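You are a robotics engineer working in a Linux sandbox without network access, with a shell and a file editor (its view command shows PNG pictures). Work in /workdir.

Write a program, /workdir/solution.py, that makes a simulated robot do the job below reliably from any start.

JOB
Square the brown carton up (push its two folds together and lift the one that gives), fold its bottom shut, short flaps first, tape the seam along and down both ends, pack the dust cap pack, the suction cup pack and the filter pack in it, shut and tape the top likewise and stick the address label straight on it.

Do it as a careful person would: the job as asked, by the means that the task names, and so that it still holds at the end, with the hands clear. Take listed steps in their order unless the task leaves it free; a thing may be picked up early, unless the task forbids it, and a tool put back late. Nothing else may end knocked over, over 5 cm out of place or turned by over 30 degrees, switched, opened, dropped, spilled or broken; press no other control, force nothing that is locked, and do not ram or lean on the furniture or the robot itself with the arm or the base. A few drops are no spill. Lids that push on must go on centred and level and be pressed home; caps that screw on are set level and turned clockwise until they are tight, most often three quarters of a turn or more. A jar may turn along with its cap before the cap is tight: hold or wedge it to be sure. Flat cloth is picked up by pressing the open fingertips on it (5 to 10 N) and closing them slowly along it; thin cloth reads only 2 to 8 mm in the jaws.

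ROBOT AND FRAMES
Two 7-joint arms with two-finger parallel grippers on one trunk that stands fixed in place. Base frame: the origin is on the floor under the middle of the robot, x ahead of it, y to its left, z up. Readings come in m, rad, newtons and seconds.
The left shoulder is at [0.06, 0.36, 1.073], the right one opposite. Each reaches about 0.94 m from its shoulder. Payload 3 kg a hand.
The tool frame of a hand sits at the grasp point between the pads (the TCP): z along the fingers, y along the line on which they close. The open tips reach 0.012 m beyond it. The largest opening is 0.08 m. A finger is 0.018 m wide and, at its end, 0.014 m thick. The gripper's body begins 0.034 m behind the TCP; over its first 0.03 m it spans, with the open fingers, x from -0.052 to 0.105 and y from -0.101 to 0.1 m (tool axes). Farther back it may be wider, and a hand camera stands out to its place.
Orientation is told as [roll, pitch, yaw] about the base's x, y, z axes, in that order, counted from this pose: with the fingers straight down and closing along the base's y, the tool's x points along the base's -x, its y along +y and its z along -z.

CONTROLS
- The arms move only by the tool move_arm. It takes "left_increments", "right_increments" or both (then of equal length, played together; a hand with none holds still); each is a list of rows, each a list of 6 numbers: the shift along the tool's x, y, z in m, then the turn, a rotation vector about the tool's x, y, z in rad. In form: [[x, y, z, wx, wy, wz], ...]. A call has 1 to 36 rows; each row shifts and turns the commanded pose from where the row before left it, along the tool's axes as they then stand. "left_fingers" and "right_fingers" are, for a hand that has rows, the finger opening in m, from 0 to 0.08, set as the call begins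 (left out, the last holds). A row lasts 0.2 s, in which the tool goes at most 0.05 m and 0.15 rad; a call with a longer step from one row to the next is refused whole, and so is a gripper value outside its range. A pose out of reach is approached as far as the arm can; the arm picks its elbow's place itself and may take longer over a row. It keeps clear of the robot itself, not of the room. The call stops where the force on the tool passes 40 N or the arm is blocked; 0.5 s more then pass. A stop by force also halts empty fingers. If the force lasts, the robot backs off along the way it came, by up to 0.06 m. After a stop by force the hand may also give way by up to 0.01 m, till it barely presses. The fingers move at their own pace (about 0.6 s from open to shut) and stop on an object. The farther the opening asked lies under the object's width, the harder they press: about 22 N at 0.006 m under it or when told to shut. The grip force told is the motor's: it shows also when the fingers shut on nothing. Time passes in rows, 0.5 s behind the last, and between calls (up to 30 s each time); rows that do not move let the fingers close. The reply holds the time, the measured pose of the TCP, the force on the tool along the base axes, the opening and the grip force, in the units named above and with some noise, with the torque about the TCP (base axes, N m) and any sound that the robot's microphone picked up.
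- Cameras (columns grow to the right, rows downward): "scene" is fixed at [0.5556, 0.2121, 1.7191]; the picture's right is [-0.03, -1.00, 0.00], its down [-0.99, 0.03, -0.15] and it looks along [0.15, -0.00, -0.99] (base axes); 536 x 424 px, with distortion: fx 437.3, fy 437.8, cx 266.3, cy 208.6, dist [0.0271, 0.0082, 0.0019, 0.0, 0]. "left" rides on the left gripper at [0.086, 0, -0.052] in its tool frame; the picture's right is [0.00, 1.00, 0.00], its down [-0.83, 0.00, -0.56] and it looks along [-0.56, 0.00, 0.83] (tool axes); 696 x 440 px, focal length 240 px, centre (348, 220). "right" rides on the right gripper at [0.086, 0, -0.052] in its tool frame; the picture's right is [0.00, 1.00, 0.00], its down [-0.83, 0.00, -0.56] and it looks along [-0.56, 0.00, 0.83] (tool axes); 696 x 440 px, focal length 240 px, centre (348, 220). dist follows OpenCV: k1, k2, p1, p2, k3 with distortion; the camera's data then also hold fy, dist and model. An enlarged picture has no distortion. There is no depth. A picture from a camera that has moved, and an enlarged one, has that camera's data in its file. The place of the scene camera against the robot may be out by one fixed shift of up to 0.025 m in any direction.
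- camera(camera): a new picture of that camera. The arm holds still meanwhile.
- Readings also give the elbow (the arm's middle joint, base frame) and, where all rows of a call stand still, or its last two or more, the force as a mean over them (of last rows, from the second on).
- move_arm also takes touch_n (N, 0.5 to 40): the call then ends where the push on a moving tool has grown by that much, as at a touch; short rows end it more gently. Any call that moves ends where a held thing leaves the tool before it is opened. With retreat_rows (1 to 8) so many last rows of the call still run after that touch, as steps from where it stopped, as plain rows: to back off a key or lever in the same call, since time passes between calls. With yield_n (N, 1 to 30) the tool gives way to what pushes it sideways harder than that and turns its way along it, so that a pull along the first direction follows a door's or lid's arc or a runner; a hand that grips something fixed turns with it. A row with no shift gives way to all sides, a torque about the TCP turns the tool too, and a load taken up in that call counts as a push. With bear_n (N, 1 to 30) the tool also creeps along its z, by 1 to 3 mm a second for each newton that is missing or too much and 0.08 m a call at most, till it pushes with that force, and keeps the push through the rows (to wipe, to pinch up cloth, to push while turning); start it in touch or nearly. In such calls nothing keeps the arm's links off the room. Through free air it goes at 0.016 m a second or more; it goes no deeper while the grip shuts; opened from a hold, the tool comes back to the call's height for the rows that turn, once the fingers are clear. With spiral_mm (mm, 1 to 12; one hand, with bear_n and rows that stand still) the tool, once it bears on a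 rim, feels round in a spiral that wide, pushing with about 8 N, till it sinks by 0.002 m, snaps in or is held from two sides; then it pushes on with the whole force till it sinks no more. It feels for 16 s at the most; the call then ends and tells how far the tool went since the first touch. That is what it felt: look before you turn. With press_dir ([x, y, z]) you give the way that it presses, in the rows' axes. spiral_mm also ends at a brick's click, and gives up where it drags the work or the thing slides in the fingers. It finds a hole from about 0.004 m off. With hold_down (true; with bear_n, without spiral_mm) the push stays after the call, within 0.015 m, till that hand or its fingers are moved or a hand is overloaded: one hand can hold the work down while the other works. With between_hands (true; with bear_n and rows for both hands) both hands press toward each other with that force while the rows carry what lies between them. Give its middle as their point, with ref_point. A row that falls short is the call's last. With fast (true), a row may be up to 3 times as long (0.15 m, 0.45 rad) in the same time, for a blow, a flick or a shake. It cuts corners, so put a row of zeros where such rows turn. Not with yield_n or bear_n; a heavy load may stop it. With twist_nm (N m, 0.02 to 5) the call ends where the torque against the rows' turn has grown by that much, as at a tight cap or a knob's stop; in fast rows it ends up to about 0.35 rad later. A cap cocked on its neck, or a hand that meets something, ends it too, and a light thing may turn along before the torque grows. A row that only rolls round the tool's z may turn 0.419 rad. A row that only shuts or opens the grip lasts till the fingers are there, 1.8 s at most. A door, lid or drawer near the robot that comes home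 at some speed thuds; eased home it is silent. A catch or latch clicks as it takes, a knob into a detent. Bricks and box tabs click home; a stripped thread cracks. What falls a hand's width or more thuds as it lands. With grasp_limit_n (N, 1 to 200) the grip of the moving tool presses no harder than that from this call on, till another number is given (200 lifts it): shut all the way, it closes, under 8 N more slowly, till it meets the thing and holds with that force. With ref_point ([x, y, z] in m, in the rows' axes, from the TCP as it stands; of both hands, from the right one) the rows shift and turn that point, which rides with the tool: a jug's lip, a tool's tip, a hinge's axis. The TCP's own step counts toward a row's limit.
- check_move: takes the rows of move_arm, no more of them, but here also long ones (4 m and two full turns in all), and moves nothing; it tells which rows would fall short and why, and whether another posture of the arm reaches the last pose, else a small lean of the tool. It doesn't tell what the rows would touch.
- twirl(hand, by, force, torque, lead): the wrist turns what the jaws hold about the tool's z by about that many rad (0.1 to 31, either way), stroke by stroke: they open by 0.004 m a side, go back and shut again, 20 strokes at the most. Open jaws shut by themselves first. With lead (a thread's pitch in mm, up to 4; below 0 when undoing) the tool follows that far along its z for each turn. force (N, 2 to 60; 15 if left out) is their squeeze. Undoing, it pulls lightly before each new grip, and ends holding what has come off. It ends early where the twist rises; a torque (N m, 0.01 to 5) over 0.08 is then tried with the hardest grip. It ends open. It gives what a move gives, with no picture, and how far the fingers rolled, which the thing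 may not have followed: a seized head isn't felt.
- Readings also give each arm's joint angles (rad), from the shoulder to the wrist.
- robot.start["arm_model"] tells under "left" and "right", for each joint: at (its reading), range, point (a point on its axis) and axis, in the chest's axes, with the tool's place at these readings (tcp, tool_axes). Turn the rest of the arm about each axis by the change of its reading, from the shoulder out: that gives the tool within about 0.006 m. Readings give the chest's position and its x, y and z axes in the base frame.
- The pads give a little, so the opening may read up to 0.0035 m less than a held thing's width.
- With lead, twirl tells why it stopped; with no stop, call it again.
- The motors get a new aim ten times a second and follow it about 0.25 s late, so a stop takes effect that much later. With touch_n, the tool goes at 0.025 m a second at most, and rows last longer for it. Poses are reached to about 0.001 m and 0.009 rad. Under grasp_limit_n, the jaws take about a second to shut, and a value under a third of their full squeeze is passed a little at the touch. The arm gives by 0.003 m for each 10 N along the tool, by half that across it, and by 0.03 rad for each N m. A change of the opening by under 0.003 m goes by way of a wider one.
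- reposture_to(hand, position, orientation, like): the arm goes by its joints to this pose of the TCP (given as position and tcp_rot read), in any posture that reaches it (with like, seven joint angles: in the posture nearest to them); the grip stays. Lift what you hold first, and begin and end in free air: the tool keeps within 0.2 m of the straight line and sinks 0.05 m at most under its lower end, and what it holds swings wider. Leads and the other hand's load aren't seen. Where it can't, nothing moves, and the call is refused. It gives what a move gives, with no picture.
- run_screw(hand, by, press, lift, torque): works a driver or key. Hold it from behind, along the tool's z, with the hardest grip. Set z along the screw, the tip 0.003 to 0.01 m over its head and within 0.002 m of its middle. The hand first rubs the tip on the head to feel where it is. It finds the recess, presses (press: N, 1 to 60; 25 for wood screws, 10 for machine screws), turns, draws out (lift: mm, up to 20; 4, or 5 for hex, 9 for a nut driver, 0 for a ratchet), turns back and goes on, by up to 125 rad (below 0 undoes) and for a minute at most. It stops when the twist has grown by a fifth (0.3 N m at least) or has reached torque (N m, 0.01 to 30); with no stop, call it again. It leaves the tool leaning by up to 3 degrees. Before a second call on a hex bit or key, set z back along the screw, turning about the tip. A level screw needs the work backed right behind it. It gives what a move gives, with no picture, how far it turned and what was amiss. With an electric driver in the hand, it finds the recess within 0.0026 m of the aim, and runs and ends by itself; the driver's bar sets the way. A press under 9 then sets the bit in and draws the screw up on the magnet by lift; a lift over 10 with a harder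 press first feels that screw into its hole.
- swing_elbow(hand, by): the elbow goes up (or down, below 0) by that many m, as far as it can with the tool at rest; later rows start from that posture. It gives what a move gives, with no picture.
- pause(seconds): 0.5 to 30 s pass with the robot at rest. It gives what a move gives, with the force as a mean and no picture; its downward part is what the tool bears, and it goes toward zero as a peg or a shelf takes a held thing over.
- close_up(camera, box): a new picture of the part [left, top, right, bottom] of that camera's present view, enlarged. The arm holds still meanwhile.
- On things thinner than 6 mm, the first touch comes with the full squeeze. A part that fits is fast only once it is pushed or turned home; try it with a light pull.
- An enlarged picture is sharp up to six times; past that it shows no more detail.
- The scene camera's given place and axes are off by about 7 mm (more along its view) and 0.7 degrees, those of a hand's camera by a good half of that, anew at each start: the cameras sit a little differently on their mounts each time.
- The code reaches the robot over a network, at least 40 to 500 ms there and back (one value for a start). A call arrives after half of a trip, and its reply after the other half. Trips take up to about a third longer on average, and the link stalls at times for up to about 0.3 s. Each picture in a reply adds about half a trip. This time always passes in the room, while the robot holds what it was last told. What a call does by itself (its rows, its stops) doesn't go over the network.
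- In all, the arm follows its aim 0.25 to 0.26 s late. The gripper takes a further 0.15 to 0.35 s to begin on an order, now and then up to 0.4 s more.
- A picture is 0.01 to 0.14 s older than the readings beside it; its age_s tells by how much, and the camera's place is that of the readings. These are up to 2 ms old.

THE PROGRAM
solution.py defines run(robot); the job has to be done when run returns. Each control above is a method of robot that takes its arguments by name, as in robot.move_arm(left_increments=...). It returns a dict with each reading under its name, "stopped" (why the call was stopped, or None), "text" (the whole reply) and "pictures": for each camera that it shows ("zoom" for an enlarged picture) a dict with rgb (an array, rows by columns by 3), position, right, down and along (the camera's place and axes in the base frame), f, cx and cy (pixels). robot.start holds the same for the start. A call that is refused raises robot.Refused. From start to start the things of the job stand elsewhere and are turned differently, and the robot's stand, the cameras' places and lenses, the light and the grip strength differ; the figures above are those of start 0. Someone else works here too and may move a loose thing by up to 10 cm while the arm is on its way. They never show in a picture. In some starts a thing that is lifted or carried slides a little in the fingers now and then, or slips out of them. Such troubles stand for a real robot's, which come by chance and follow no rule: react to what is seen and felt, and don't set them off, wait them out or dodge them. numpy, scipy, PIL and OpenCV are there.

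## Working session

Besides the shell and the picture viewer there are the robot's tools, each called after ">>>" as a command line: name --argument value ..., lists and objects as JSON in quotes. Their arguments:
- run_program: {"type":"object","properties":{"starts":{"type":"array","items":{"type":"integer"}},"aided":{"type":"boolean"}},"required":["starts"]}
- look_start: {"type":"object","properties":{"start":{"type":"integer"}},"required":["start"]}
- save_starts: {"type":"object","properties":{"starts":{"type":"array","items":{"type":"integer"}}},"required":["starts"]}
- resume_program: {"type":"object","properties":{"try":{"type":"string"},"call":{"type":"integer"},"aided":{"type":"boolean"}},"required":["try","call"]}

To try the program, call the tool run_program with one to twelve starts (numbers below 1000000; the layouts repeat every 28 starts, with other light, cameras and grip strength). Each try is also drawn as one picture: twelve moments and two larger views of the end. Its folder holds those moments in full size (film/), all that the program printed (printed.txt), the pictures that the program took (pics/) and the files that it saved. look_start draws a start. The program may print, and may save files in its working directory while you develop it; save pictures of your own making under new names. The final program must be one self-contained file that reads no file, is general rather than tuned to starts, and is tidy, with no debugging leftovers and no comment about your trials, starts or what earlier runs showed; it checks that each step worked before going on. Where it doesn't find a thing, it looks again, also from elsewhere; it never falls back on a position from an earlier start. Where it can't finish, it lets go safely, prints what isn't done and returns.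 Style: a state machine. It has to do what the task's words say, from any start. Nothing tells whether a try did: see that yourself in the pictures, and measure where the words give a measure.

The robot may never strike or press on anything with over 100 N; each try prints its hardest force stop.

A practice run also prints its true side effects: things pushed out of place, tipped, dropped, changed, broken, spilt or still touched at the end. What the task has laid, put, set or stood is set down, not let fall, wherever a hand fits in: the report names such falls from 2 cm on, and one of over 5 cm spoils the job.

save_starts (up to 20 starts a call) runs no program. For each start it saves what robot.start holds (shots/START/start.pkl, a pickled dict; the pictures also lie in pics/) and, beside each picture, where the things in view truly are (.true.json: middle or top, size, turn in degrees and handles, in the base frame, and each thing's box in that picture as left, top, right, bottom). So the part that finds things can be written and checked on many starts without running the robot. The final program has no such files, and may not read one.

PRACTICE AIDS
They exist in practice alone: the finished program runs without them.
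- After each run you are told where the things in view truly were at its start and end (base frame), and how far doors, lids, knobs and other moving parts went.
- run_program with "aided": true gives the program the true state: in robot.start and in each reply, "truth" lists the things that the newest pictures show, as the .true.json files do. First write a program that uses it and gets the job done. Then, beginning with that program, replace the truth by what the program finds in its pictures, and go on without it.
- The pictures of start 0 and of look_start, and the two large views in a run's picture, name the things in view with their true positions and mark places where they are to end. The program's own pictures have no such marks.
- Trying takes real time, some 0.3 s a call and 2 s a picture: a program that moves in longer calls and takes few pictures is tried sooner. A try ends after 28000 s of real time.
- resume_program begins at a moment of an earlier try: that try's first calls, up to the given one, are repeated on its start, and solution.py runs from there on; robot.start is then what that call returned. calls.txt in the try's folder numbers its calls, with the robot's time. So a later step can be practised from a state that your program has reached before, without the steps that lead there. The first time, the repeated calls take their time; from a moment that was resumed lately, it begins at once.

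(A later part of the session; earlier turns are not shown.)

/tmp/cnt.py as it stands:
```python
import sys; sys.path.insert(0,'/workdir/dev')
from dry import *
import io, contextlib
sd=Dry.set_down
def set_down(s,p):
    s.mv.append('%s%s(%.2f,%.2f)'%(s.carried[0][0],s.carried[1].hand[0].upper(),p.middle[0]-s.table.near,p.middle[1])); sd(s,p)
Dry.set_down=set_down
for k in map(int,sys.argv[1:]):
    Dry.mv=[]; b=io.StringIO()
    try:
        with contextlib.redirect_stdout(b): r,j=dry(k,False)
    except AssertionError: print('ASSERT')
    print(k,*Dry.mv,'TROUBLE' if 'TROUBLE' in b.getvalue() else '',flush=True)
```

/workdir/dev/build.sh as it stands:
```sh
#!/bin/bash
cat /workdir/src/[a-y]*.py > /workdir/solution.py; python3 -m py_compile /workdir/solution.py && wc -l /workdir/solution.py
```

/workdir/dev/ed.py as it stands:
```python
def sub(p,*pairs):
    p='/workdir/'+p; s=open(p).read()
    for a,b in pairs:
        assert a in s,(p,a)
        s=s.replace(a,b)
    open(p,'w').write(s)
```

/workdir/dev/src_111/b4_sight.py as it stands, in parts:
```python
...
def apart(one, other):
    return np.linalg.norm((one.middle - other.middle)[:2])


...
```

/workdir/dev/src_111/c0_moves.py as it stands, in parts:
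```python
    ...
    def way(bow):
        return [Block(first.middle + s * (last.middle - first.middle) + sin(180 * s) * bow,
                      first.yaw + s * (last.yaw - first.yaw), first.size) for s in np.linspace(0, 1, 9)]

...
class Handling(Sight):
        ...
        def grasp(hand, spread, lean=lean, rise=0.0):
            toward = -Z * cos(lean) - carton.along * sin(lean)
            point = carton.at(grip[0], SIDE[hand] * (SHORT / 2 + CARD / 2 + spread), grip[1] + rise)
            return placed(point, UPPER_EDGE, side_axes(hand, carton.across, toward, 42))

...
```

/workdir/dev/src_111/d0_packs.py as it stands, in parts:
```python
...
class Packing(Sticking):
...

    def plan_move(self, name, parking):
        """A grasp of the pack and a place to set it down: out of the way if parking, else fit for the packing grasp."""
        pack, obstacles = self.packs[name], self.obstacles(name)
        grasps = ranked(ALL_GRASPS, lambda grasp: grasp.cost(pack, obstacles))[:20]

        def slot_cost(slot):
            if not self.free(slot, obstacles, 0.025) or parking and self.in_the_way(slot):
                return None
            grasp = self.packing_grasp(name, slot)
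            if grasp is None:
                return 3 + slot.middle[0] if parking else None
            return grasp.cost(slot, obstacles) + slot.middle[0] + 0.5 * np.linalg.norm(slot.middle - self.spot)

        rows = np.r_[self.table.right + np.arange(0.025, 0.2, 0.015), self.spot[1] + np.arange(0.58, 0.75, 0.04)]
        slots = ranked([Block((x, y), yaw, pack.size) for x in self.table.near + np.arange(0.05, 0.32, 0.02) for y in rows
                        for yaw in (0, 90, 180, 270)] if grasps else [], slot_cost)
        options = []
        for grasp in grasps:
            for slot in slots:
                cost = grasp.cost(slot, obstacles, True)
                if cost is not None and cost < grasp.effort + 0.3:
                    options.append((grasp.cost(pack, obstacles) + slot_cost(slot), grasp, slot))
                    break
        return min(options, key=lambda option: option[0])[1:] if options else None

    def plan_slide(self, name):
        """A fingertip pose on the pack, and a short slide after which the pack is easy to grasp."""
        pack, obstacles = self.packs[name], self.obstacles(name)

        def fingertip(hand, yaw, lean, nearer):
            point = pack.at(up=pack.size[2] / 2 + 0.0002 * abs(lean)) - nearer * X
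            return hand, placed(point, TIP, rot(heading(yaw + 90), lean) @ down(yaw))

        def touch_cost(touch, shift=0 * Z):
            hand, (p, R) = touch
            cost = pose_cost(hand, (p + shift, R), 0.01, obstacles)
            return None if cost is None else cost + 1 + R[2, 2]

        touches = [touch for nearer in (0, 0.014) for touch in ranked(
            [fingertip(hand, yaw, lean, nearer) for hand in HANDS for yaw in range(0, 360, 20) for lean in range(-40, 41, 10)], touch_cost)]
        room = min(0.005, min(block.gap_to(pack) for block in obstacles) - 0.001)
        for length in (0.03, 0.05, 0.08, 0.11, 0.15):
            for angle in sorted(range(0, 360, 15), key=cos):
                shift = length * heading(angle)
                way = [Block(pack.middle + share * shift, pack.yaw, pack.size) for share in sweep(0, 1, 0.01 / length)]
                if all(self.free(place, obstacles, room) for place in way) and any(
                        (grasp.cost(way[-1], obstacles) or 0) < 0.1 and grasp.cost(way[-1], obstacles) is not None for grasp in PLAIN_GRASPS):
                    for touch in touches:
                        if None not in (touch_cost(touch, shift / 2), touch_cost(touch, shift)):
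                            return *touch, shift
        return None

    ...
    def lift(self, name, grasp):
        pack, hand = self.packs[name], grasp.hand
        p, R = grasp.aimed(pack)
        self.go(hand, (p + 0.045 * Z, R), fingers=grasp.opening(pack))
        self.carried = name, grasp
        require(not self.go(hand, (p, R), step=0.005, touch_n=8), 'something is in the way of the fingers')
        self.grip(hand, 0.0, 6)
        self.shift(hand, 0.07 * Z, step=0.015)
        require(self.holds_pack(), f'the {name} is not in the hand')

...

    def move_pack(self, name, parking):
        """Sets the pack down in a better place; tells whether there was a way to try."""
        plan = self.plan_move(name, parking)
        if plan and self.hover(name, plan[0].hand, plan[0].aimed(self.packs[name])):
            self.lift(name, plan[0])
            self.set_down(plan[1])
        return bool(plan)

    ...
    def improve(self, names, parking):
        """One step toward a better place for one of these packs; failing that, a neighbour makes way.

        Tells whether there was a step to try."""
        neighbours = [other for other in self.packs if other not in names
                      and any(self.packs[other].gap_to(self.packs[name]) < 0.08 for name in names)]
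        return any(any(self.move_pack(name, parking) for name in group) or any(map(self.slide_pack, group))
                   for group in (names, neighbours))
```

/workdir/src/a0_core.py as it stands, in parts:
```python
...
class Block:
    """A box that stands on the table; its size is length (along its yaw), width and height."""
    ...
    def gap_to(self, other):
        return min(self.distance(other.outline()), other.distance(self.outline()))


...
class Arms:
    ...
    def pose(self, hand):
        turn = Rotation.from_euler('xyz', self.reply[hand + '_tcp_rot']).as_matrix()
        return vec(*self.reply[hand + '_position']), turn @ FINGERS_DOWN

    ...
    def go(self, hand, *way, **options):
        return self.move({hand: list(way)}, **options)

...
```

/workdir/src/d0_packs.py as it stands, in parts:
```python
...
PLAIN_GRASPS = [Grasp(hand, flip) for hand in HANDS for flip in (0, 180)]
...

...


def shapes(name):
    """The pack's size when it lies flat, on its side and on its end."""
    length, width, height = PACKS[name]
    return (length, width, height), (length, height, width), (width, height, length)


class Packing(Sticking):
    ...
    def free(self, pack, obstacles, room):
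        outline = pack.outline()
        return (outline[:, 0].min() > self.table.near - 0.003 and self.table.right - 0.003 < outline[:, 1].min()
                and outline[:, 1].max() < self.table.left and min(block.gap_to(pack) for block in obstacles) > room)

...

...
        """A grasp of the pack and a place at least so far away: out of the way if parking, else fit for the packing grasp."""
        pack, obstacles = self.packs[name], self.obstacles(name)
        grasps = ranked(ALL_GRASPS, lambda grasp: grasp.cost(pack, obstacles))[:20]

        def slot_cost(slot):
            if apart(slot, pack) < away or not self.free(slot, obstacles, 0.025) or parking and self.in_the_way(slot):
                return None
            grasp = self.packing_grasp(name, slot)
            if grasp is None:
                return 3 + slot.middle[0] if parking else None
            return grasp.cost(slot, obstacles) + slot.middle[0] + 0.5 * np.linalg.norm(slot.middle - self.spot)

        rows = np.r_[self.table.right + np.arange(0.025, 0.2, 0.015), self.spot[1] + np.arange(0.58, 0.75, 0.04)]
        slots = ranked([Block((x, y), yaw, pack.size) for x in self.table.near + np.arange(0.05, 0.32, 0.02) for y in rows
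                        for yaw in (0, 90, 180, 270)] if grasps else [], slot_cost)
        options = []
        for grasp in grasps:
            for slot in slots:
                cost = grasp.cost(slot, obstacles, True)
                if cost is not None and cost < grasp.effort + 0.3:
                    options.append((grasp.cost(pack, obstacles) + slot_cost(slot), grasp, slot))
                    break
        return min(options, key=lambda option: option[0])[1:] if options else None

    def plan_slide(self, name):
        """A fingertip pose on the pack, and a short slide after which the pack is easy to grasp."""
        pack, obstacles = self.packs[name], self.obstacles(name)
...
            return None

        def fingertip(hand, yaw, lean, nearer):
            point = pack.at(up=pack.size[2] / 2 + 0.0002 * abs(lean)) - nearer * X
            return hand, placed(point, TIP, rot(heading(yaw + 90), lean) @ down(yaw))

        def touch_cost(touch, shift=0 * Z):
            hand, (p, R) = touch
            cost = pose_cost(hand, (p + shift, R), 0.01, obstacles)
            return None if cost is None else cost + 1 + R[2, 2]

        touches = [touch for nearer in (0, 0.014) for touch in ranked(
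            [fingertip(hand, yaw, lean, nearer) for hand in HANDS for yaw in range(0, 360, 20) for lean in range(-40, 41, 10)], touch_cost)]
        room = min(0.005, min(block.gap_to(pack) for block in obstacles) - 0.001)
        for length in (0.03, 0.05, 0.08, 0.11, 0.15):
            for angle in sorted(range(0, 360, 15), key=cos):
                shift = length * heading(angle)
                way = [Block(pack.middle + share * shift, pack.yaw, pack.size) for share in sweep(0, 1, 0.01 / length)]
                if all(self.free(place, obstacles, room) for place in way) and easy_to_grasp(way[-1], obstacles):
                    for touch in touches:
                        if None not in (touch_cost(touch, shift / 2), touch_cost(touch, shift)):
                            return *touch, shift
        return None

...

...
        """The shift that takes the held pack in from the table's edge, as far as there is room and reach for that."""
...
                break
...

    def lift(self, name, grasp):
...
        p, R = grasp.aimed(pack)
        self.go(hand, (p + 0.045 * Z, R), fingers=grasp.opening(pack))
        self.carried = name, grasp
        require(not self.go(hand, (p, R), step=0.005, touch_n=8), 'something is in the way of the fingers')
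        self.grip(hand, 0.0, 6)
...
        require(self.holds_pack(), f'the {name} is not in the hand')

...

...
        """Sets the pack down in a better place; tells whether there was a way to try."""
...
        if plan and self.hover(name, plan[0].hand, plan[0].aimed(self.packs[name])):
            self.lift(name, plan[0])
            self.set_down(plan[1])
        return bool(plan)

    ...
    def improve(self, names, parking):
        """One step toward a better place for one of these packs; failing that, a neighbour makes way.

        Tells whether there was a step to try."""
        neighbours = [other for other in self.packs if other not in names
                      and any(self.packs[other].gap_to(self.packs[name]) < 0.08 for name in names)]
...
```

```bash
cd /workdir; cp dev/src_111/d0_packs.py src/d0_packs.py; cat > /tmp/e.py <<'E'
import sys; sys.path.insert(0,'/workdir/dev')
from ed import sub
sub('src/d0_packs.py',
("""def shapes(name):""","""def easy_to_grasp(pack, obstacles):
    return any((cost := grasp.cost(pack, obstacles)) is not None and cost < 0.1 for grasp in PLAIN_GRASPS)


def shapes(name):"""),
("""    def plan_move(self, name, parking):
        \"\"\"A grasp of the pack and a place to set it down: out of the way if parking, else fit for the packing grasp.\"\"\"
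""","""    def plan_move(self, name, parking, away):
        \"\"\"A grasp of the pack and a place at least so far away: out of the way if parking, else fit for the packing grasp.\"\"\"
"""),
("            if not self.free(slot, obstacles, 0.025) or parking","            if apart(slot, pack) < away or not self.free(slot, obstacles, 0.025) or parking"),
("""        pack, obstacles = self.packs[name], self.obstacles(name)

        def fingertip(""","""        pack, obstacles = self.packs[name], self.obstacles(name)
        if easy_to_grasp(pack, obstacles):
            return None

        def fingertip("""),
("""for place in way) and any(
                        (grasp.cost(way[-1], obstacles) or 0) < 0.1 and grasp.cost(way[-1], obstacles) is not None for grasp in PLAIN_GRASPS):
""","""for place in way) and easy_to_grasp(way[-1], obstacles):
"""),
("""    def lift(self, name, grasp):
        pack, hand = self.packs[name], grasp.hand
""","""    def in_from_edge(self, name, grasp):
        \"\"\"The shift that takes the held pack in from the table's edge, as far as there is room and reach for that.\"\"\"
        pack, obstacles, shift = self.packs[name], self.obstacles(name), 0 * X
        while pack.middle[0] + shift[0] < self.table.near + 0.09:
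            place = Block(pack.middle + shift + 0.01 * X, pack.yaw, pack.size)
            cost = grasp.cost(place, obstacles)
            if cost is None or cost > grasp.effort + 0.3 or min(block.gap_to(place) for block in obstacles) < 0.01:
                break
            shift = shift + 0.01 * X
        return shift

    def lift(self, name, grasp):
        pack, hand, inward = self.packs[name], grasp.hand, self.in_from_edge(name, grasp)
"""),
("""        self.shift(hand, 0.07 * Z, step=0.015)
""","""        self.go(hand, *[(self.pose(hand)[0] + inward + up * Z, None) for up in (0.01, 0.07)], step=0.015)
"""),
("""    def move_pack(self, name, parking):""","""    def move_pack(self, name, parking, away):"""),
("plan = self.plan_move(name, parking)","plan = self.plan_move(name, parking, away)"),
("""        return any(any(self.move_pack(name, parking) for name in group) or any(map(self.slide_pack, group))
                   for group in (names, neighbours))""","""        return any(any(self.move_pack(name, parking, away) for name in group) or any(map(self.slide_pack, group))
                   for group, away in ((names, 0), (neighbours, 0.15), (neighbours, 0.03)))"""))
E
python3 /tmp/e.py; sed -i 's/r.n<1200/r.n<700/' dev/dry.py; cd /tmp; export OMP_NUM_THREADS=1 OPENBLAS_NUM_THREADS=1; (timeout 200 python3 /tmp/cnt.py $(seq 0 13) > /tmp/n1.txt 2>&1 &) ; timeout 200 python3 /tmp/cnt.py $(seq 14 27) > /tmp/n2.txt 2>&1; sleep 8; cat n1.txt n2.txt > new.txt; wc -l new.txt; diff old.txt new.txt
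```

```text
28 new.txt
```

```bash
cd /tmp; timeout 100 python3 /workdir/dev/dry.py 8 2>&1 | cut -c1-600; cd /workdir; dev/build.sh; rm -rf dev/src_112; cp -r src dev/src_112; python3 -m pyflakes solution.py 2>/dev/null; python3 -c "import solution; print('ok')"; grep -nE "open\(|truth|pickle|imwrite|PICTURE" solution.py; wc -l solution.py
```

```text
8; calls; 434; fold_short/l reach -0.002; take_label_off/r reach -0.000; square_carton/r clear 0.013
{'square_carton': (np.float64(0.023), 81), 'fold_short': (np.float64(0.019), 118), 'fold_left': (np.float64(0.005), 125), 'make_room': (np.float64(0.013), 234), 'stick_label': (np.float64(0.022), 416)}
2178 /workdir/solution.py
ok
1043:    def push_open(self, flat):
2014:        self.push_open(self.flat)
2178 solution.py
```

>>> run_program --starts '[224,225,226,227,228,229,230,231,232,233,234,235]'

```text
start 224: the program ran to its end; ended at 1203 s after 502 calls; force stops 0; side effects: none; picture: runs/112_start224/film.png
truly, at the start (base frame, m): brown carton middle [0.686, 0.379, 0.742], turned -57.0 degrees; dust cap pack middle [0.656, 0.03, 0.76], turned -29.0 degrees; brown carton inside top [0.65, 0.356, 0.818], turned -57.0 degrees; suction cup pack middle [0.898, 0.153, 0.758], turned -148.0 degrees; filter pack middle [0.612, -0.076, 0.756], turned 0.0 degrees; address label middle [0.841, -0.001, 0.815], turned -83.0 degrees; brown carton left bottom flap middle [0.597, 0.364, 0.748], turned to 0.0 degrees (shut 90.0, open 0.0); brown carton front bottom flap middle [0.613, 0.332, 0.742], turned to 0.0 degrees (shut 90.0, open 0.0); brown carton left wall middle [0.666, 0.409, 0.748], turned to 2.0 degrees (shut 90.0, open 0.0); brown carton left top flap middle [0.735, 0.454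, 0.748], turned to 0.0 degrees (shut 90.0, open 0.0); brown carton back bottom flap middle [0.695, 0.207, 0.751], turned to 0.0 degrees (shut 90.0, open 0.0); brown carton front top flap middle [0.758, 0.427, 0.742], turned to 0.0 degrees (shut 90.0, open 0.0)
truly, at the end (base frame, m): brown carton middle [0.583, 0.262, 0.79], turned 31.0 degrees; address label middle [0.632, 0.169, 0.84], turned -58.0 degrees; red tape gun middle [0.752, 0.598, 0.769], turned -3.0 degrees; brown carton front top flap middle [0.603, 0.23, 0.838], turned to 90.2 degrees (shut 90.0, open 0.0)
truly, parts that move: brown carton left bottom flap turns from 90 (shut) to 0 (open) degrees: 0 at the start, 0 to 111.3 on the way, 89.7 at the end; brown carton front bottom flap turns from 90 (shut) to 0 (open) degrees: 0 at the start, 0 to 90.3 on the way, 90 at the end; brown carton left wall turns from 90 (shut) to 0 (open) degrees: 2 at the start, 2 to 130.4 on the way, 88.2 at the end; brown carton left top flap turns from 90 (shut) to 0 (open) degrees: 0 at the start, 0 to 118.8 on the way, 90 at the end; brown carton back bottom flap turns from 90 (shut) to 0 (open) degrees: 0 at the start, 0 to 90.3 on the way, 90 at the end; brown carton front top flap turns from 90 (shut) to 0 (open) degrees: 0 at the start, -81.4 to 90.3 on the way, 90.2 at the end; brown carton right bottom flap turns from 90 (shut) to 0 (open) degrees: -0 at the start, -0 to 124 on the way, 89.7 at the end; brown carton back wall turns from 90 (shut) to 0 (open) degrees: 178 at the start, 49.6 to 178 on the way, 91.8 at the end

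start 225: the program ran to its end; ended at 1166 s after 486 calls; force stops 0; side effects: none; picture: runs/112_start225/film.png
truly, at the start (base frame, m): dust cap pack middle [0.589, 0.024, 0.76], turned 160.0 degrees; brown carton inside top [0.617, 0.36, 0.818], turned -93.0 degrees; suction cup pack middle [0.681, -0.024, 0.758], turned 86.0 degrees; filter pack middle [0.626, -0.15, 0.756], turned 7.0 degrees; address label middle [0.85, -0.05, 0.815], turned -92.0 degrees; brown carton right wall middle [0.648, 0.172, 0.744], turned to 2.0 degrees (shut 90.0, open 0.0); brown carton right bottom flap middle [0.566, 0.177, 0.744], turned to -0.0 degrees (shut 90.0, open 0.0); brown carton back wall middle [0.65, 0.208, 0.751], turned to 178.0 degrees (shut 90.0, open 0.0); brown carton back bottom flap middle [0.564, 0.212, 0.751], turned to 0.0 degrees (shut 90.0, open 0.0); brown carton right top flap middle [0.731, 0.168, 0.744], turned to -0.0 degrees (shut 90.0, open 0.0); brown carton left bottom flap middle [0.578, 0.397, 0.748], turned to 0.0 degrees (shut 90.0, open 0.0); brown carton front bottom flap middle [0.573, 0.362, 0.742], turned to 0.0 degrees (shut 90.0, open 0.0); label feeder middle [0.876, -0.051, 0.777], turned -92.0 degrees; brown carton back top flap middle [0.736, 0.203, 0.751], turned to 0.0 degrees (shut 90.0, open 0.0); brown carton left wall middle [0.661, 0.392, 0.748], turned to 2.0 degrees (shut 90.0, open 0.0); brown carton left top flap middle [0.743, 0.388, 0.748], turned to 0.0 degrees (shut 90.0, open 0.0)
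truly, at the end (base frame, m): brown carton middle [0.587, 0.264, 0.79], turned 32.0 degrees; address label middle [0.634, 0.166, 0.84], turned -56.0 degrees; red tape gun middle [0.782, 0.605, 0.769], turned -5.0 degrees; brown carton front top flap middle [0.607, 0.231, 0.838], turned to 90.2 degrees (shut 90.0, open 0.0)
truly, parts that move: brown carton right wall turns from 90 (shut) to 0 (open) degrees: 2 at the start, 2 to 130.7 on the way, 89.8 at the end; brown carton right bottom flap turns from 90 (shut) to 0 (open) degrees: -0 at the start, -0 to 123.7 on the way, 89.7 at the end; brown carton back wall turns from 90 (shut) to 0 (open) degrees: 178 at the start, 49.3 to 178 on the way, 90.2 at the end; brown carton back bottom flap turns from 90 (shut) to 0 (open) degrees: 0 at the start, 0 to 90.3 on the way, 90 at the end; brown carton right top flap turns from 90 (shut) to 0 (open) degrees: -0 at the start, -0 to 114.9 on the way, 89.9 at the end; brown carton left bottom flap turns from 90 (shut) to 0 (open) degrees: 0 at the start, 0 to 117 on the way, 89.7 at the end; brown carton front bottom flap turns from 90 (shut) to 0 (open) degrees: 0 at the start, 0 to 90.3 on the way, 90 at the end; brown carton back top flap turns from 90 (shut) to 0 (open) degrees: 0 at the start, -2 to 90.3 on the way, 90.3 at the end

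start 226: the program ran to its end; ended at 1237 s after 529 calls; force stops 0; side effects: none; picture: runs/112_start226/film.png
truly, at the start (base frame, m): dust cap pack middle [0.684, -0.187, 0.76], turned 113.0 degrees; brown carton inside top [0.7, 0.363, 0.818], turned -80.0 degrees; suction cup pack middle [0.667, 0.03, 0.758], turned -175.0 degrees; filter pack middle [0.711, -0.08, 0.756], turned -21.0 degrees; address label middle [0.866, -0.019, 0.815], turned -71.0 degrees; brown carton left bottom flap middle [0.654, 0.391, 0.748], turned to 0.0 degrees (shut 90.0, open 0.0); brown carton front bottom flap middle [0.656, 0.355, 0.742], turned to 0.0 degrees (shut 90.0, open 0.0); brown carton right bottom flap middle [0.691, 0.174, 0.744], turned to -0.0 degrees (shut 90.0, open 0.0); brown carton left wall middle [0.735, 0.404, 0.748], turned to 2.0 degrees (shut 90.0, open 0.0); brown carton back bottom flap middle [0.681, 0.208, 0.751], turned to 0.0 degrees (shut 90.0, open 0.0)
truly, at the end (base frame, m): brown carton middle [0.576, 0.263, 0.79], turned 32.0 degrees; address label middle [0.626, 0.171, 0.84], turned -56.0 degrees; red tape gun middle [0.768, 0.66, 0.769], turned -20.0 degrees; brown carton front top flap middle [0.596, 0.231, 0.838], turned to 90.2 degrees (shut 90.0, open 0.0); brown carton right top flap middle [0.683, 0.238, 0.834], turned to 90.0 degrees (shut 90.0, open 0.0)
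truly, parts that move: brown carton left bottom flap turns from 90 (shut) to 0 (open) degrees: 0 at the start, 0 to 123.3 on the way, 89.7 at the end; brown carton front bottom flap turns from 90 (shut) to 0 (open) degrees: 0 at the start, 0 to 90.3 on the way, 90 at the end; brown carton right bottom flap turns from 90 (shut) to 0 (open) degrees: -0 at the start, -0 to 114.5 on the way, 89.7 at the end; brown carton left wall turns from 90 (shut) to 0 (open) degrees: 2 at the start, 2 to 132.2 on the way, 87.7 at the end; brown carton back bottom flap turns from 90 (shut) to 0 (open) degrees: 0 at the start, 0 to 90.3 on the way, 90 at the end; brown carton left top flap turns from 90 (shut) to 0 (open) degrees: 0 at the start, 0 to 117.5 on the way, 89.9 at the end; brown carton front top flap turns from 90 (shut) to 0 (open) degrees: 0 at the start, -84.3 to 90.3 on the way, 90.2 at the end; brown carton back wall turns from 90 (shut) to 0 (open) degrees: 178 at the start, 47.8 to 178 on the way, 92.3 at the end
pack: stopped in row 5 (left hand): the held thing left the tool; the commanded pose is now the measured one

start 227: the program ran to its end; ended at 1175 s after 495 calls; force stops 0; side effects: none; picture: runs/112_start227/film.png
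truly, at the start (base frame, m): brown carton middle [0.754, 0.359, 0.742], turned -91.0 degrees; dust cap pack middle [0.608, 0.06, 0.76], turned -164.0 degrees; brown carton inside top [0.712, 0.36, 0.818], turned -91.0 degrees; suction cup pack middle [0.726, 0.033, 0.758], turned -124.0 degrees; filter pack middle [0.616, -0.065, 0.756], turned -125.0 degrees; address label middle [0.833, -0.05, 0.815], turned -90.0 degrees; brown carton left bottom flap middle [0.672, 0.396, 0.748], turned to 0.0 degrees (shut 90.0, open 0.0); brown carton front bottom flap middle [0.668, 0.361, 0.742], turned to 0.0 degrees (shut 90.0, open 0.0); brown carton back bottom flap middle [0.665, 0.211, 0.751], turned to 0.0 degrees (shut 90.0, open 0.0); brown carton left wall middle [0.754, 0.394, 0.748], turned to 2.0 degrees (shut 90.0, open 0.0); brown carton right bottom flap middle [0.669, 0.175, 0.744], turned to -0.0 degrees (shut 90.0, open 0.0); brown carton back wall middle [0.752, 0.209, 0.751], turned to 178.0 degrees (shut 90.0, open 0.0)
truly, at the end (base frame, m): brown carton middle [0.583, 0.263, 0.79], turned 33.0 degrees; address label middle [0.634, 0.172, 0.84], turned -57.0 degrees; red tape gun middle [0.735, 0.667, 0.769], turned 5.0 degrees; brown carton front top flap middle [0.604, 0.231, 0.838], turned to 90.2 degrees (shut 90.0, open 0.0); brown carton right top flap middle [0.689, 0.239, 0.834], turned to 90.0 degrees (shut 90.0, open 0.0)
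truly, parts that move: brown carton left bottom flap turns from 90 (shut) to 0 (open) degrees: 0 at the start, 0 to 121 on the way, 89.7 at the end; brown carton front bottom flap turns from 90 (shut) to 0 (open) degrees: 0 at the start, 0 to 90.3 on the way, 90 at the end; brown carton back bottom flap turns from 90 (shut) to 0 (open) degrees: 0 at the start, 0 to 90.3 on the way, 90 at the end; brown carton left wall turns from 90 (shut) to 0 (open) degrees: 2 at the start, 2 to 135 on the way, 88.6 at the end; brown carton right bottom flap turns from 90 (shut) to 0 (open) degrees: -0 at the start, -0 to 119.5 on the way, 89.7 at the end; brown carton back wall turns from 90 (shut) to 0 (open) degrees: 178 at the start, 45 to 178 on the way, 91.4 at the end; brown carton left top flap turns from 90 (shut) to 0 (open) degrees: 0 at the start, 0 to 117.7 on the way, 90 at the end; brown carton front top flap turns from 90 (shut) to 0 (open) degrees: 0 at the start, -80.6 to 90.3 on the way, 90.2 at the end

start 228: the program ran to its end; ended at 1724 s after 605 calls; force stops 0; side effects: none; picture: runs/112_start228/film.png
truly, at the start (base frame, m): dust cap pack middle [0.579, -0.117, 0.76], turned -101.0 degrees; brown carton inside top [0.678, 0.38, 0.818], turned -90.0 degrees; suction cup pack middle [0.694, -0.044, 0.758], turned 160.0 degrees; filter pack middle [0.719, -0.151, 0.756], turned 85.0 degrees; address label middle [0.855, -0.005, 0.815], turned -90.0 degrees; brown carton front bottom flap middle [0.634, 0.38, 0.742], turned to 0.0 degrees (shut 90.0, open 0.0); brown carton left bottom flap middle [0.638, 0.415, 0.748], turned to 0.0 degrees (shut 90.0, open 0.0); brown carton back bottom flap middle [0.634, 0.23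, 0.751], turned to 0.0 degrees (shut 90.0, open 0.0); brown carton right bottom flap middle [0.638, 0.195, 0.744], turned to -0.0 degrees (shut 90.0, open 0.0); brown carton left wall middle [0.72, 0.415, 0.748], turned to 2.0 degrees (shut 90.0, open 0.0); brown carton back wall middle [0.72, 0.23, 0.751], turned to 178.0 degrees (shut 90.0, open 0.0); brown carton right wall middle [0.72, 0.195, 0.744], turned to 2.0 degrees (shut 90.0, open 0.0); label feeder middle [0.881, -0.005, 0.777], turned -90.0 degrees; brown carton left top flap middle [0.802, 0.415, 0.748], turned to 0.0 degrees (shut 90.0, open 0.0); brown carton front top flap middle [0.806, 0.38, 0.742], turned to 0.0 degrees (shut 90.0, open 0.0); brown carton back top flap middle [0.806, 0.23, 0.751], turned to 0.0 degrees (shut 90.0, open 0.0)
truly, at the end (base frame, m): brown carton middle [0.582, 0.26, 0.79], turned 32.0 degrees; address label middle [0.632, 0.162, 0.84], turned -56.0 degrees; red tape gun middle [0.734, 0.621, 0.769], turned -10.0 degrees; brown carton front top flap middle [0.602, 0.227, 0.838], turned to 90.2 degrees (shut 90.0, open 0.0)
truly, parts that move: brown carton front bottom flap turns from 90 (shut) to 0 (open) degrees: 0 at the start, 0 to 90.3 on the way, 90 at the end; brown carton left bottom flap turns from 90 (shut) to 0 (open) degrees: 0 at the start, 0 to 116.5 on the way, 89.7 at the end; brown carton back bottom flap turns from 90 (shut) to 0 (open) degrees: 0 at the start, 0 to 90.3 on the way, 90 at the end; brown carton right bottom flap turns from 90 (shut) to 0 (open) degrees: -0 at the start, -0 to 126.4 on the way, 89.7 at the end; brown carton left wall turns from 90 (shut) to 0 (open) degrees: 2 at the start, 2 to 130.3 on the way, 89 at the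 end; brown carton back wall turns from 90 (shut) to 0 (open) degrees: 178 at the start, 49.7 to 178 on the way, 91 at the end; brown carton right wall turns from 90 (shut) to 0 (open) degrees: 2 at the start, 2 to 130.3 on the way, 89 at the end; brown carton left top flap turns from 90 (shut) to 0 (open) degrees: 0 at the start, 0 to 118 on the way, 89.9 at the end
fetch_gun: stopped in row 21 (left hand): the held thing left the tool; the commanded pose is now the measured one
pack: stopped in row 8 (left hand): the held thing left the tool; the commanded pose is now the measured one
pack: stopped in row 25 (left hand): the held thing left the tool; the commanded pose is now the measured one
return_gun: stopped in row 24 (left hand): the held thing left the tool; the commanded pose is now the measured one

start 229: the program ran to its end; ended at 1411 s after 571 calls; force stops 0; side effects: none; picture: runs/112_start229/film.png
truly, at the start (base frame, m): dust cap pack middle [0.695, 0.039, 0.76], turned 131.0 degrees; brown carton inside top [0.7, 0.398, 0.818], turned -107.0 degrees; suction cup pack middle [0.91, 0.203, 0.758], turned 164.0 degrees; filter pack middle [0.803, -0.082, 0.756], turned 179.0 degrees; address label middle [0.898, 0.046, 0.815], turned -69.0 degrees; brown carton back bottom flap middle [0.613, 0.268, 0.751], turned to 0.0 degrees (shut 90.0, open 0.0); brown carton front bottom flap middle [0.658, 0.411, 0.742], turned to 0.0 degrees (shut 90.0, open 0.0); brown carton left bottom flap middle [0.672, 0.443, 0.748], turned to 0.0 degrees (shut 90.0, open 0.0); brown carton right bottom flap middle [0.606, 0.233, 0.744], turned to -0.0 degrees (shut 90.0, open 0.0); brown carton back wall middle [0.695, 0.242,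 0.751], turned to 178.0 degrees (shut 90.0, open 0.0); brown carton left wall middle [0.75, 0.418, 0.748], turned to 2.0 degrees (shut 90.0, open 0.0); brown carton back top flap middle [0.778, 0.216, 0.751], turned to 0.0 degrees (shut 90.0, open 0.0); brown carton left top flap middle [0.829, 0.394, 0.748], turned to 0.0 degrees (shut 90.0, open 0.0); brown carton front top flap middle [0.822, 0.359, 0.742], turned to 0.0 degrees (shut 90.0, open 0.0)
truly, at the end (base frame, m): brown carton middle [0.633, 0.217, 0.79], turned 32.0 degrees; address label middle [0.683, 0.125, 0.84], turned -58.0 degrees
truly, parts that move: brown carton back bottom flap turns from 90 (shut) to 0 (open) degrees: 0 at the start, 0 to 90.3 on the way, 90 at the end; brown carton front bottom flap turns from 90 (shut) to 0 (open) degrees: 0 at the start, 0 to 90.3 on the way, 90 at the end; brown carton left bottom flap turns from 90 (shut) to 0 (open) degrees: 0 at the start, 0 to 123.5 on the way, 89.7 at the end; brown carton right bottom flap turns from 90 (shut) to 0 (open) degrees: -0 at the start, -0 to 114.7 on the way, 89.7 at the end; brown carton back wall turns from 90 (shut) to 0 (open) degrees: 178 at the start, 46.7 to 178 on the way, 91.5 at the end; brown carton left wall turns from 90 (shut) to 0 (open) degrees: 2 at the start, 2 to 133.3 on the way, 88.5 at the end; brown carton back top flap turns from 90 (shut) to 0 (open) degrees: 0 at the start, -2.8 to 90.3 on the way, 90.3 at the end; brown carton left top flap turns from 90 (shut) to 0 (open) degrees: 0 at the start, 0 to 116.6 on the way, 90 at the end
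fetch_gun: stopped in row 1 (left hand): the held thing left the tool; the commanded pose is now the measured one

start 230: the program ran to its end; ended at 1645 s after 624 calls; force stops 0; side effects: none; picture: runs/112_start230/film.png
truly, at the start (base frame, m): dust cap pack middle [0.804, -0.121, 0.76], turned 115.0 degrees; brown carton inside top [0.607, 0.323, 0.818], turned -89.0 degrees; suction cup pack middle [0.892, 0.176, 0.758], turned -130.0 degrees; filter pack middle [0.685, 0.005, 0.756], turned 23.0 degrees; address label middle [0.863, 0.021, 0.815], turned -84.0 degrees; brown carton left bottom flap middle [0.566, 0.358, 0.748], turned to 0.0 degrees (shut 90.0, open 0.0); brown carton front bottom flap middle [0.563, 0.322, 0.742], turned to 0.0 degrees (shut 90.0, open 0.0); brown carton left wall middle [0.649, 0.359, 0.748], turned to 2.0 degrees (shut 90.0, open 0.0); brown carton back bottom flap middle [0.565, 0.172, 0.751], turned to 0.0 degrees (shut 90.0, open 0.0); brown carton left top flap middle [0.731, 0.36, 0.748], turned to 0.0 degrees (shut 90.0, open 0.0); brown carton front top flap middle [0.736, 0.325, 0.742], turned to 0.0 degrees (shut 90.0, open 0.0); brown carton right bottom flap middle [0.57, 0.137, 0.744], turned to -0.0 degrees (shut 90.0, open 0.0); brown carton back wall middle [0.652, 0.174, 0.751], turned to 178.0 degrees (shut 90.0, open 0.0); brown carton right wall middle [0.652, 0.138, 0.744], turned to 2.0 degrees (shut 90.0, open 0.0)
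truly, at the end (base frame, m): brown carton middle [0.577, 0.253, 0.79], turned 33.0 degrees; address label middle [0.628, 0.163, 0.84], turned -56.0 degrees; red tape gun middle [0.753, 0.618, 0.769], turned -13.0 degrees; brown carton front top flap middle [0.597, 0.221, 0.838], turned to 90.2 degrees (shut 90.0, open 0.0)
truly, parts that move: brown carton left bottom flap turns from 90 (shut) to 0 (open) degrees: 0 at the start, 0 to 116.8 on the way, 89.7 at the end; brown carton front bottom flap turns from 90 (shut) to 0 (open) degrees: 0 at the start, 0 to 90.3 on the way, 90 at the end; brown carton left wall turns from 90 (shut) to 0 (open) degrees: 2 at the start, 2 to 131.5 on the way, 88.8 at the end; brown carton back bottom flap turns from 90 (shut) to 0 (open) degrees: 0 at the start, 0 to 90.3 on the way, 90 at the end; brown carton left top flap turns from 90 (shut) to 0 (open) degrees: 0 at the start, 0 to 111.7 on the way, 90 at the end; brown carton front top flap turns from 90 (shut) to 0 (open) degrees: 0 at the start, -84.1 to 90.3 on the way, 90.2 at the end; brown carton right bottom flap turns from 90 (shut) to 0 (open) degrees: -0 at the start, -0 to 124.4 on the way, 89.7 at the end; brown carton back wall turns from 90 (shut) to 0 (open) degrees: 178 at the start, 48.5 to 178 on the way, 91.2 at the end
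return_gun: stopped in row 2 (left hand): the held thing left the tool; the commanded pose is now the measured one
pack: stopped in row 5 (left hand): the held thing left the tool; the commanded pose is now the measured one
pack: stopped in row 7 (left hand): the held thing left the tool; the commanded pose is now the measured one
fetch_gun: the tape gun has slipped in the fingers
recovering: stopped in row 1 (left hand): the held thing left the tool; the commanded pose is now the measured one

start 231: the program ran to its end; ended at 1458 s after 613 calls; force stops 0; side effects: none; picture: runs/112_start231/film.png
truly, at the start (base frame, m): dust cap pack middle [0.728, 0.039, 0.76], turned 60.0 degrees; brown carton inside top [0.644, 0.338, 0.818], turned -78.0 degrees; suction cup pack middle [0.631, -0.127, 0.758], turned 54.0 degrees; filter pack middle [0.778, -0.101, 0.756], turned 44.0 degrees; address label middle [0.837, 0.048, 0.815], turned -93.0 degrees; brown carton left bottom flap middle [0.597, 0.364, 0.748], turned to 0.0 degrees (shut 90.0, open 0.0); brown carton front bottom flap middle [0.601, 0.329, 0.742], turned to 0.0 degrees (shut 90.0, open 0.0); brown carton left wall middle [0.678, 0.381, 0.748], turned to 2.0 degrees (shut 90.0, open 0.0); brown carton back bottom flap middle [0.633, 0.182, 0.751], turned to 0.0 degrees (shut 90.0, open 0.0); brown carton right bottom flap middle [0.644, 0.149, 0.744], turned to -0.0 degrees (shut 90.0, open 0.0); brown carton left top flap middle [0.759, 0.398, 0.748], turned to 0.0 degrees (shut 90.0, open 0.0); brown carton back wall middle [0.717, 0.2, 0.751], turned to 178.0 degrees (shut 90.0, open 0.0); brown carton front top flap middle [0.77, 0.365, 0.742], turned to 0.0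 degrees (shut 90.0, open 0.0); brown carton right wall middle [0.724, 0.166, 0.744], turned to 2.0 degrees (shut 90.0, open 0.0)
truly, at the end (base frame, m): brown carton middle [0.58, 0.293, 0.79], turned 32.0 degrees; address label middle [0.631, 0.196, 0.84], turned -57.0 degrees; red tape gun middle [0.724, 0.605, 0.769], turned -11.0 degrees; brown carton front top flap middle [0.6, 0.26, 0.838], turned to 90.1 degrees (shut 90.0, open 0.0); brown carton right top flap middle [0.686, 0.267, 0.834], turned to 89.8 degrees (shut 90.0, open 0.0)
truly, parts that move: brown carton left bottom flap turns from 90 (shut) to 0 (open) degrees: 0 at the start, 0 to 124.9 on the way, 89.7 at the end; brown carton front bottom flap turns from 90 (shut) to 0 (open) degrees: 0 at the start, -0.8 to 90.3 on the way, 89.9 at the end; brown carton left wall turns from 90 (shut) to 0 (open) degrees: 2 at the start, 2 to 131.2 on the way, 87.6 at the end; brown carton back bottom flap turns from 90 (shut) to 0 (open) degrees: 0 at the start, -1.4 to 90.3 on the way, 89.9 at the end; brown carton right bottom flap turns from 90 (shut) to 0 (open) degrees: -0 at the start, -0 to 116.7 on the way, 89.7 at the end; brown carton left top flap turns from 90 (shut) to 0 (open) degrees: 0 at the start, 0 to 117.7 on the way, 89.8 at the end; brown carton back wall turns from 90 (shut) to 0 (open) degrees: 178 at the start, 48.8 to 178 on the way, 92.4 at the end; brown carton front top flap turns from 90 (shut) to 0 (open) degrees: 0 at the start, -78.4 to 90.3 on the way, 90.1 at the end
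pack: something is in the way of the fingers
pack: stopped in row 20 (left hand): the arm was blocked (forearm on something outside); the commanded pose is now the measured one
pack: stopped in row 19 (left hand): the arm was blocked (forearm on something outside); the commanded pose is now the measured one

start 232: the program ran to its end; ended at 1432 s after 552 calls; force stops 0; side effects: none; picture: runs/112_start232/film.png
truly, at the start (base frame, m): brown carton middle [0.715, 0.426, 0.742], turned -70.0 degrees; dust cap pack middle [0.679, 0.056, 0.76], turned -109.0 degrees; brown carton inside top [0.675, 0.412, 0.818], turned -70.0 degrees; suction cup pack middle [0.779, 0.084, 0.758], turned 122.0 degrees; filter pack middle [0.683, -0.067, 0.756], turned 144.0 degrees; address label middle [0.912, 0.062, 0.815], turned -85.0 degrees; brown carton left bottom flap middle [0.625, 0.431, 0.748], turned to 0.0 degrees (shut 90.0, open 0.0); brown carton front bottom flap middle [0.634, 0.397, 0.742], turned to 0.0 degrees (shut 90.0, open 0.0); brown carton left wall middle [0.703, 0.459, 0.748], turned to 2.0 degrees (shut 90.0, open 0.0)
truly, at the end (base frame, m): brown carton middle [0.634, 0.255, 0.79], turned 32.0 degrees; address label middle [0.68, 0.159, 0.84], turned -59.0 degrees; red tape gun middle [0.806, 0.673, 0.769], turned -4.0 degrees
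truly, parts that move: brown carton left bottom flap turns from 90 (shut) to 0 (open) degrees: 0 at the start, 0 to 124.6 on the way, 89.7 at the end; brown carton front bottom flap turns from 90 (shut) to 0 (open) degrees: 0 at the start, 0 to 90.3 on the way, 89.9 at the end; brown carton left wall turns from 90 (shut) to 0 (open) degrees: 2 at the start, 2 to 135 on the way, 89.1 at the end; brown carton left top flap turns from 90 (shut) to 0 (open) degrees: 0 at the start, 0 to 118.7 on the way, 89.8 at the end; brown carton front top flap turns from 90 (shut) to 0 (open) degrees: 0 at the start, -80.6 to 90.3 on the way, 90.1 at the end; brown carton right bottom flap turns from 90 (shut) to 0 (open) degrees: -0 at the start, -0 to 111.9 on the way, 89.7 at the end; brown carton back bottom flap turns from 90 (shut) to 0 (open) degrees: 0 at the start, 0 to 90.3 on the way, 89.9 at the end; brown carton back wall turns from 90 (shut) to 0 (open) degrees: 178 at the start, 45 to 178 on the way, 90.9 at the end

start 233: the program ran to its end; ended at 6137 s after 2228 calls; force stops 0; side effects: none; picture: runs/112_start233/film.png
truly, at the start (base frame, m): dust cap pack middle [0.615, -0.08, 0.76], turned -104.0 degrees; brown carton inside top [0.627, 0.379, 0.818], turned -66.0 degrees; suction cup pack middle [0.669, 0.033, 0.758], turned -137.0 degrees; filter pack middle [0.721, -0.098, 0.756], turned 7.0 degrees; address label middle [0.888, -0.02, 0.815], turned -95.0 degrees; brown carton left bottom flap middle [0.576, 0.395, 0.748], turned to 0.0 degrees (shut 90.0, open 0.0); brown carton front bottom flap middle [0.587, 0.361, 0.742], turned to 0.0 degrees (shut 90.0, open 0.0); brown carton left wall middle [0.651, 0.429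, 0.748], turned to 2.0 degrees (shut 90.0, open 0.0); brown carton left top flap middle [0.726, 0.463, 0.748], turned to 0.0 degrees (shut 90.0, open 0.0); brown carton back bottom flap middle [0.649, 0.225, 0.751], turned to 0.0 degrees (shut 90.0, open 0.0); brown carton front top flap middle [0.744, 0.432, 0.742], turned to 0.0 degrees (shut 90.0, open 0.0); brown carton back wall middle [0.727, 0.26, 0.751], turned to 178.0 degrees (shut 90.0, open 0.0); brown carton right bottom flap middle [0.667, 0.194, 0.744], turned to -0.0 degrees (shut 90.0, open 0.0); brown carton back top flap middle [0.806, 0.296, 0.751], turned to 0.0 degrees (shut 90.0, open 0.0); red tape gun middle [0.759, 0.668, 0.769], turned -13.0 degrees
truly, at the end (base frame, m): brown carton middle [0.58, 0.256, 0.79], turned 32.0 degrees; filter pack middle [0.618, 0.198, 0.795], turned -58.0 degrees; address label middle [0.888, -0.02, 0.815], turned -95.0 degrees; brown carton front top flap middle [0.596, 0.231, 0.861], turned to 53.0 degrees (shut 90.0, open 0.0)
truly, parts that move: brown carton left bottom flap turns from 90 (shut) to 0 (open) degrees: 0 at the start, 0 to 130.3 on the way, 89.7 at the end; brown carton front bottom flap turns from 90 (shut) to 0 (open) degrees: 0 at the start, 0 to 90.3 on the way, 90 at the end; brown carton left wall turns from 90 (shut) to 0 (open) degrees: 2 at the start, 2 to 132.2 on the way, 88.3 at the end; brown carton left top flap turns from 90 (shut) to 0 (open) degrees: 0 at the start, 0 to 114.2 on the way, 88.7 at the end; brown carton back bottom flap turns from 90 (shut) to 0 (open) degrees: 0 at the start, 0 to 90.3 on the way, 90 at the end; brown carton front top flap turns from 90 (shut) to 0 (open) degrees: 0 at the start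, -83.9 to 90.3 on the way, 53 at the end; brown carton back wall turns from 90 (shut) to 0 (open) degrees: 178 at the start, 47.8 to 178 on the way, 92.5 at the end; brown carton right bottom flap turns from 90 (shut) to 0 (open) degrees: -0 at the start, -0 to 114.8 on the way, 89.7 at the end
clear_packs: the suction cup pack is not in the hand
clear_packs: stopped in row 5 (left hand): the held thing left the tool; the commanded pose is now the measured one
return_gun: stopped in row 15 (left hand): the held thing left the tool; the commanded pose is now the measured one
recovering: a pose was out of reach
recovering: a pose was out of reach
recovering: a pose was out of reach
fetch_gun: a pose was out of reach
recovering: a pose was out of reach
recovering: a pose was out of reach
recovering: a pose was out of reach
fetch_gun: a pose was out of reach
recovering: a pose was out of reach
recovering: a pose was out of reach
recovering: a pose was out of reach
fetch_gun: a pose was out of reach
recovering: a pose was out of reach
recovering: a pose was out of reach
recovering: a pose was out of reach
fetch_gun: a pose was out of reach
recovering: a pose was out of reach
recovering: a pose was out of reach
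recovering: a pose was out of reach
fetch_gun: a pose was out of reach
recovering: a pose was out of reach
recovering: a pose was out of reach
recovering: a pose was out of reach
fetch_gun: a pose was out of reach
recovering: a pose was out of reach
recovering: a pose was out of reach
recovering: a pose was out of reach
fetch_gun: a pose was out of reach
recovering: a pose was out of reach
recovering: a pose was out of reach
recovering: a pose was out of reach
fetch_gun: a pose was out of reach
recovering: a pose was out of reach
recovering: a pose was out of reach
recovering: a pose was out of reach
Not done: shut and tape the top, stick the label on

start 234: the program ran to its end; ended at 1260 s after 533 calls; force stops 0; side effects: none; picture: runs/112_start234/film.png
truly, at the start (base frame, m): dust cap pack middle [0.645, 0.002, 0.76], turned -34.0 degrees; brown carton inside top [0.602, 0.356, 0.818], turned -89.0 degrees; suction cup pack middle [0.82, -0.082, 0.758], turned 80.0 degrees; filter pack middle [0.662, -0.128, 0.756], turned 153.0 degrees; address label middle [0.866, 0.04, 0.815], turned -85.0 degrees; brown carton front bottom flap middle [0.558, 0.356, 0.742], turned to 0.0 degrees (shut 90.0, open 0.0); brown carton left bottom flap middle [0.561, 0.391, 0.748], turned to 0.0 degrees (shut 90.0, open 0.0); brown carton back bottom flap middle [0.56, 0.206, 0.751], turned to 0.0 degrees (shut 90.0, open 0.0); brown carton right bottom flap middle [0.564, 0.171, 0.744], turned to -0.0 degrees (shut 90.0, open 0.0); brown carton left wall middle [0.644, 0.392, 0.748], turned to 2.0 degrees (shut 90.0, open 0.0); brown carton back wall middle [0.646, 0.207, 0.751], turned to 178.0 degrees (shut 90.0, open 0.0); brown carton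 right wall middle [0.647, 0.172, 0.744], turned to 2.0 degrees (shut 90.0, open 0.0); brown carton left top flap middle [0.726, 0.393, 0.748], turned to 0.0 degrees (shut 90.0, open 0.0); brown carton front top flap middle [0.73, 0.358, 0.742], turned to 0.0 degrees (shut 90.0, open 0.0); label feeder middle [0.892, 0.042, 0.777], turned -85.0 degrees; brown carton back top flap middle [0.732, 0.208, 0.751], turned to 0.0 degrees (shut 90.0, open 0.0)
truly, at the end (base frame, m): brown carton middle [0.588, 0.261, 0.79], turned 33.0 degrees; address label middle [0.636, 0.172, 0.84], turned -57.0 degrees; red tape gun middle [0.719, 0.649, 0.769], turned -2.0 degrees; brown carton front top flap middle [0.608, 0.229, 0.838], turned to 90.1 degrees (shut 90.0, open 0.0)
truly, parts that move: brown carton front bottom flap turns from 90 (shut) to 0 (open) degrees: 0 at the start, 0 to 90.3 on the way, 90 at the end; brown carton left bottom flap turns from 90 (shut) to 0 (open) degrees: 0 at the start, 0 to 132.2 on the way, 89.7 at the end; brown carton back bottom flap turns from 90 (shut) to 0 (open) degrees: 0 at the start, 0 to 90.3 on the way, 90 at the end; brown carton right bottom flap turns from 90 (shut) to 0 (open) degrees: -0 at the start, -0 to 109.4 on the way, 89.7 at the end; brown carton left wall turns from 90 (shut) to 0 (open) degrees: 2 at the start, 2 to 130.3 on the way, 88.1 at the end; brown carton back wall turns from 90 (shut) to 0 (open) degrees: 178 at the start, 49.7 to 178 on the way, 91.9 at the end; brown carton right wall turns from 90 (shut) to 0 (open) degrees: 2 at the start, 2 to 130.3 on the way, 88.1 at the end; brown carton left top flap turns from 90 (shut) to 0 (open) degrees: 0 at the start, 0 to 117.4 on the way, 89.9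 at the end
fetch_gun: the tape gun has slipped in the fingers
fetch_gun: the tape gun has slipped in the fingers

start 235: the program ran to its end; ended at 1221 s after 515 calls; force stops 1, the hardest at 40 N; side effects: none; picture: runs/112_start235/film.png
truly, at the start (base frame, m): dust cap pack middle [0.787, -0.147, 0.76], turned -137.0 degrees; brown carton inside top [0.737, 0.419, 0.818], turned -122.0 degrees; suction cup pack middle [0.691, 0.051, 0.758], turned -174.0 degrees; filter pack middle [0.602, -0.146, 0.756], turned 42.0 degrees; address label middle [0.855, -0.005, 0.815], turned -90.0 degrees; brown carton back bottom flap middle [0.62, 0.315, 0.751], turned to 0.0 degrees (shut 90.0, open 0.0); brown carton right bottom flap middle [0.605, 0.283, 0.744], turned to -0.0 degrees (shut 90.0, open 0.0); brown carton front bottom flap middle [0.699, 0.442, 0.742], turned to 0.0 degrees (shut 90.0, open 0.0); brown carton left bottom flap middle [0.721, 0.47, 0.748], turned to 0.0 degrees (shut 90.0, open 0.0); brown carton back wall middle [0.693, 0.269, 0.751], turned to 178.0 degrees (shut 90.0, open 0.0); brown carton right wall middle [0.675, 0.239, 0.744], turned to 2.0 degrees (shut 90.0, open 0.0); brown carton left wall middle [0.791, 0.427, 0.748], turned to 2.0 degrees (shut 90.0, open 0.0); red tape gun middle [0.734, 0.621, 0.769], turned -10.0 degrees; brown carton back top flap middle [0.767, 0.224, 0.751], turned to 0.0 degrees (shut 90.0, open 0.0); brown carton right top flap middle [0.745, 0.196, 0.744], turned to -0.0 degrees (shut 90.0, open 0.0); brown carton front top flap middle [0.846, 0.351, 0.742], turned to 0.0 degrees (shut 90.0, open 0.0)
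truly, at the end (base frame, m): brown carton middle [0.574, 0.258, 0.79], turned 33.0 degrees; address label middle [0.627, 0.167, 0.84], turned -56.0 degrees; red tape gun middle [0.734, 0.622, 0.769], turned -11.0 degrees; brown carton front top flap middle [0.595, 0.226, 0.838], turned to 90.2 degrees (shut 90.0, open 0.0)
truly, parts that move: brown carton back bottom flap turns from 90 (shut) to 0 (open) degrees: 0 at the start, 0 to 90.3 on the way, 90 at the end; brown carton right bottom flap turns from 90 (shut) to 0 (open) degrees: -0 at the start, -0 to 114.9 on the way, 89.7 at the end; brown carton front bottom flap turns from 90 (shut) to 0 (open) degrees: 0 at the start, 0 to 90.3 on the way, 90 at the end; brown carton left bottom flap turns from 90 (shut) to 0 (open) degrees: 0 at the start, 0 to 129.2 on the way, 89.7 at the end; brown carton back wall turns from 90 (shut) to 0 (open) degrees: 178 at the start, 48.8 to 178 on the way, 91.9 at the end; brown carton right wall turns from 90 (shut) to 0 (open) degrees: 2 at the start, 2 to 91.5 on the way, 88.1 at the end; brown carton left wall turns from 90 (shut) to 0 (open) degrees: 2 at the start, 2 to 131.2 on the way, 88.1 at the end; brown carton back top flap turns from 90 (shut) to 0 (open) degrees: 0 at the start, -0.9 to 90.3 on the way, 90.2 at the end
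clear_packs: stopped in row 26 (left hand): the held thing left the tool; the commanded pose is now the measured one
pack: stopped in row 5 (left hand): the held thing left the tool; the commanded pose is now the measured one
```

```bash
cd /workdir; cat dev/verify.py; cmp solution.py runs/112_start235/solution.py && echo same
```

```text
import sys; sys.path.insert(0,'/workdir/dev')
from dm import *
runs=sorted(glob.glob('/workdir/runs/%s_*'%sys.argv[1]))
for part in (0,1):
    ims=[];names=[]
    for r in runs[part*6:part*6+6]:
        P=sorted(glob.glob(r+'/pics/*.png'))[3:]; s=''.join(p.split('_')[-1][0] for p in P)
        n=[int(p.split('/')[-1][:3]) for p in P]
        T=[m.start() for m in re.finditer('(?=lrlrll)',s) if n[m.start()+5]-n[m.start()]<14]
        def dist(p):
            j=json.load(open(p[:-4]+'.json')); return j
        t0,t1=T[0],T[-1]
        k=max(m.start() for m in re.finditer('(?=llrlrll)',s[:t1]))
        for i,nm in ((t0+4,'bot near'),(t0+5,'bot far'),(k,'packs'),(t1+4,'top near'),(t1+5,'top far'),(len(P)-1,'label')):
            im=cv2.imread(P[i])[:,:,::-1]
            im=im[110:330,200:500] if nm in('packs','label') else im[60:353,148:548]
            ims.append(255*(im/255.)**.75); names.append(r[-3:]+' '+nm)
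    if ims: sheet(ims,6,260,names,out='/workdir/view/%s.png'%'ab'[part])
same
```

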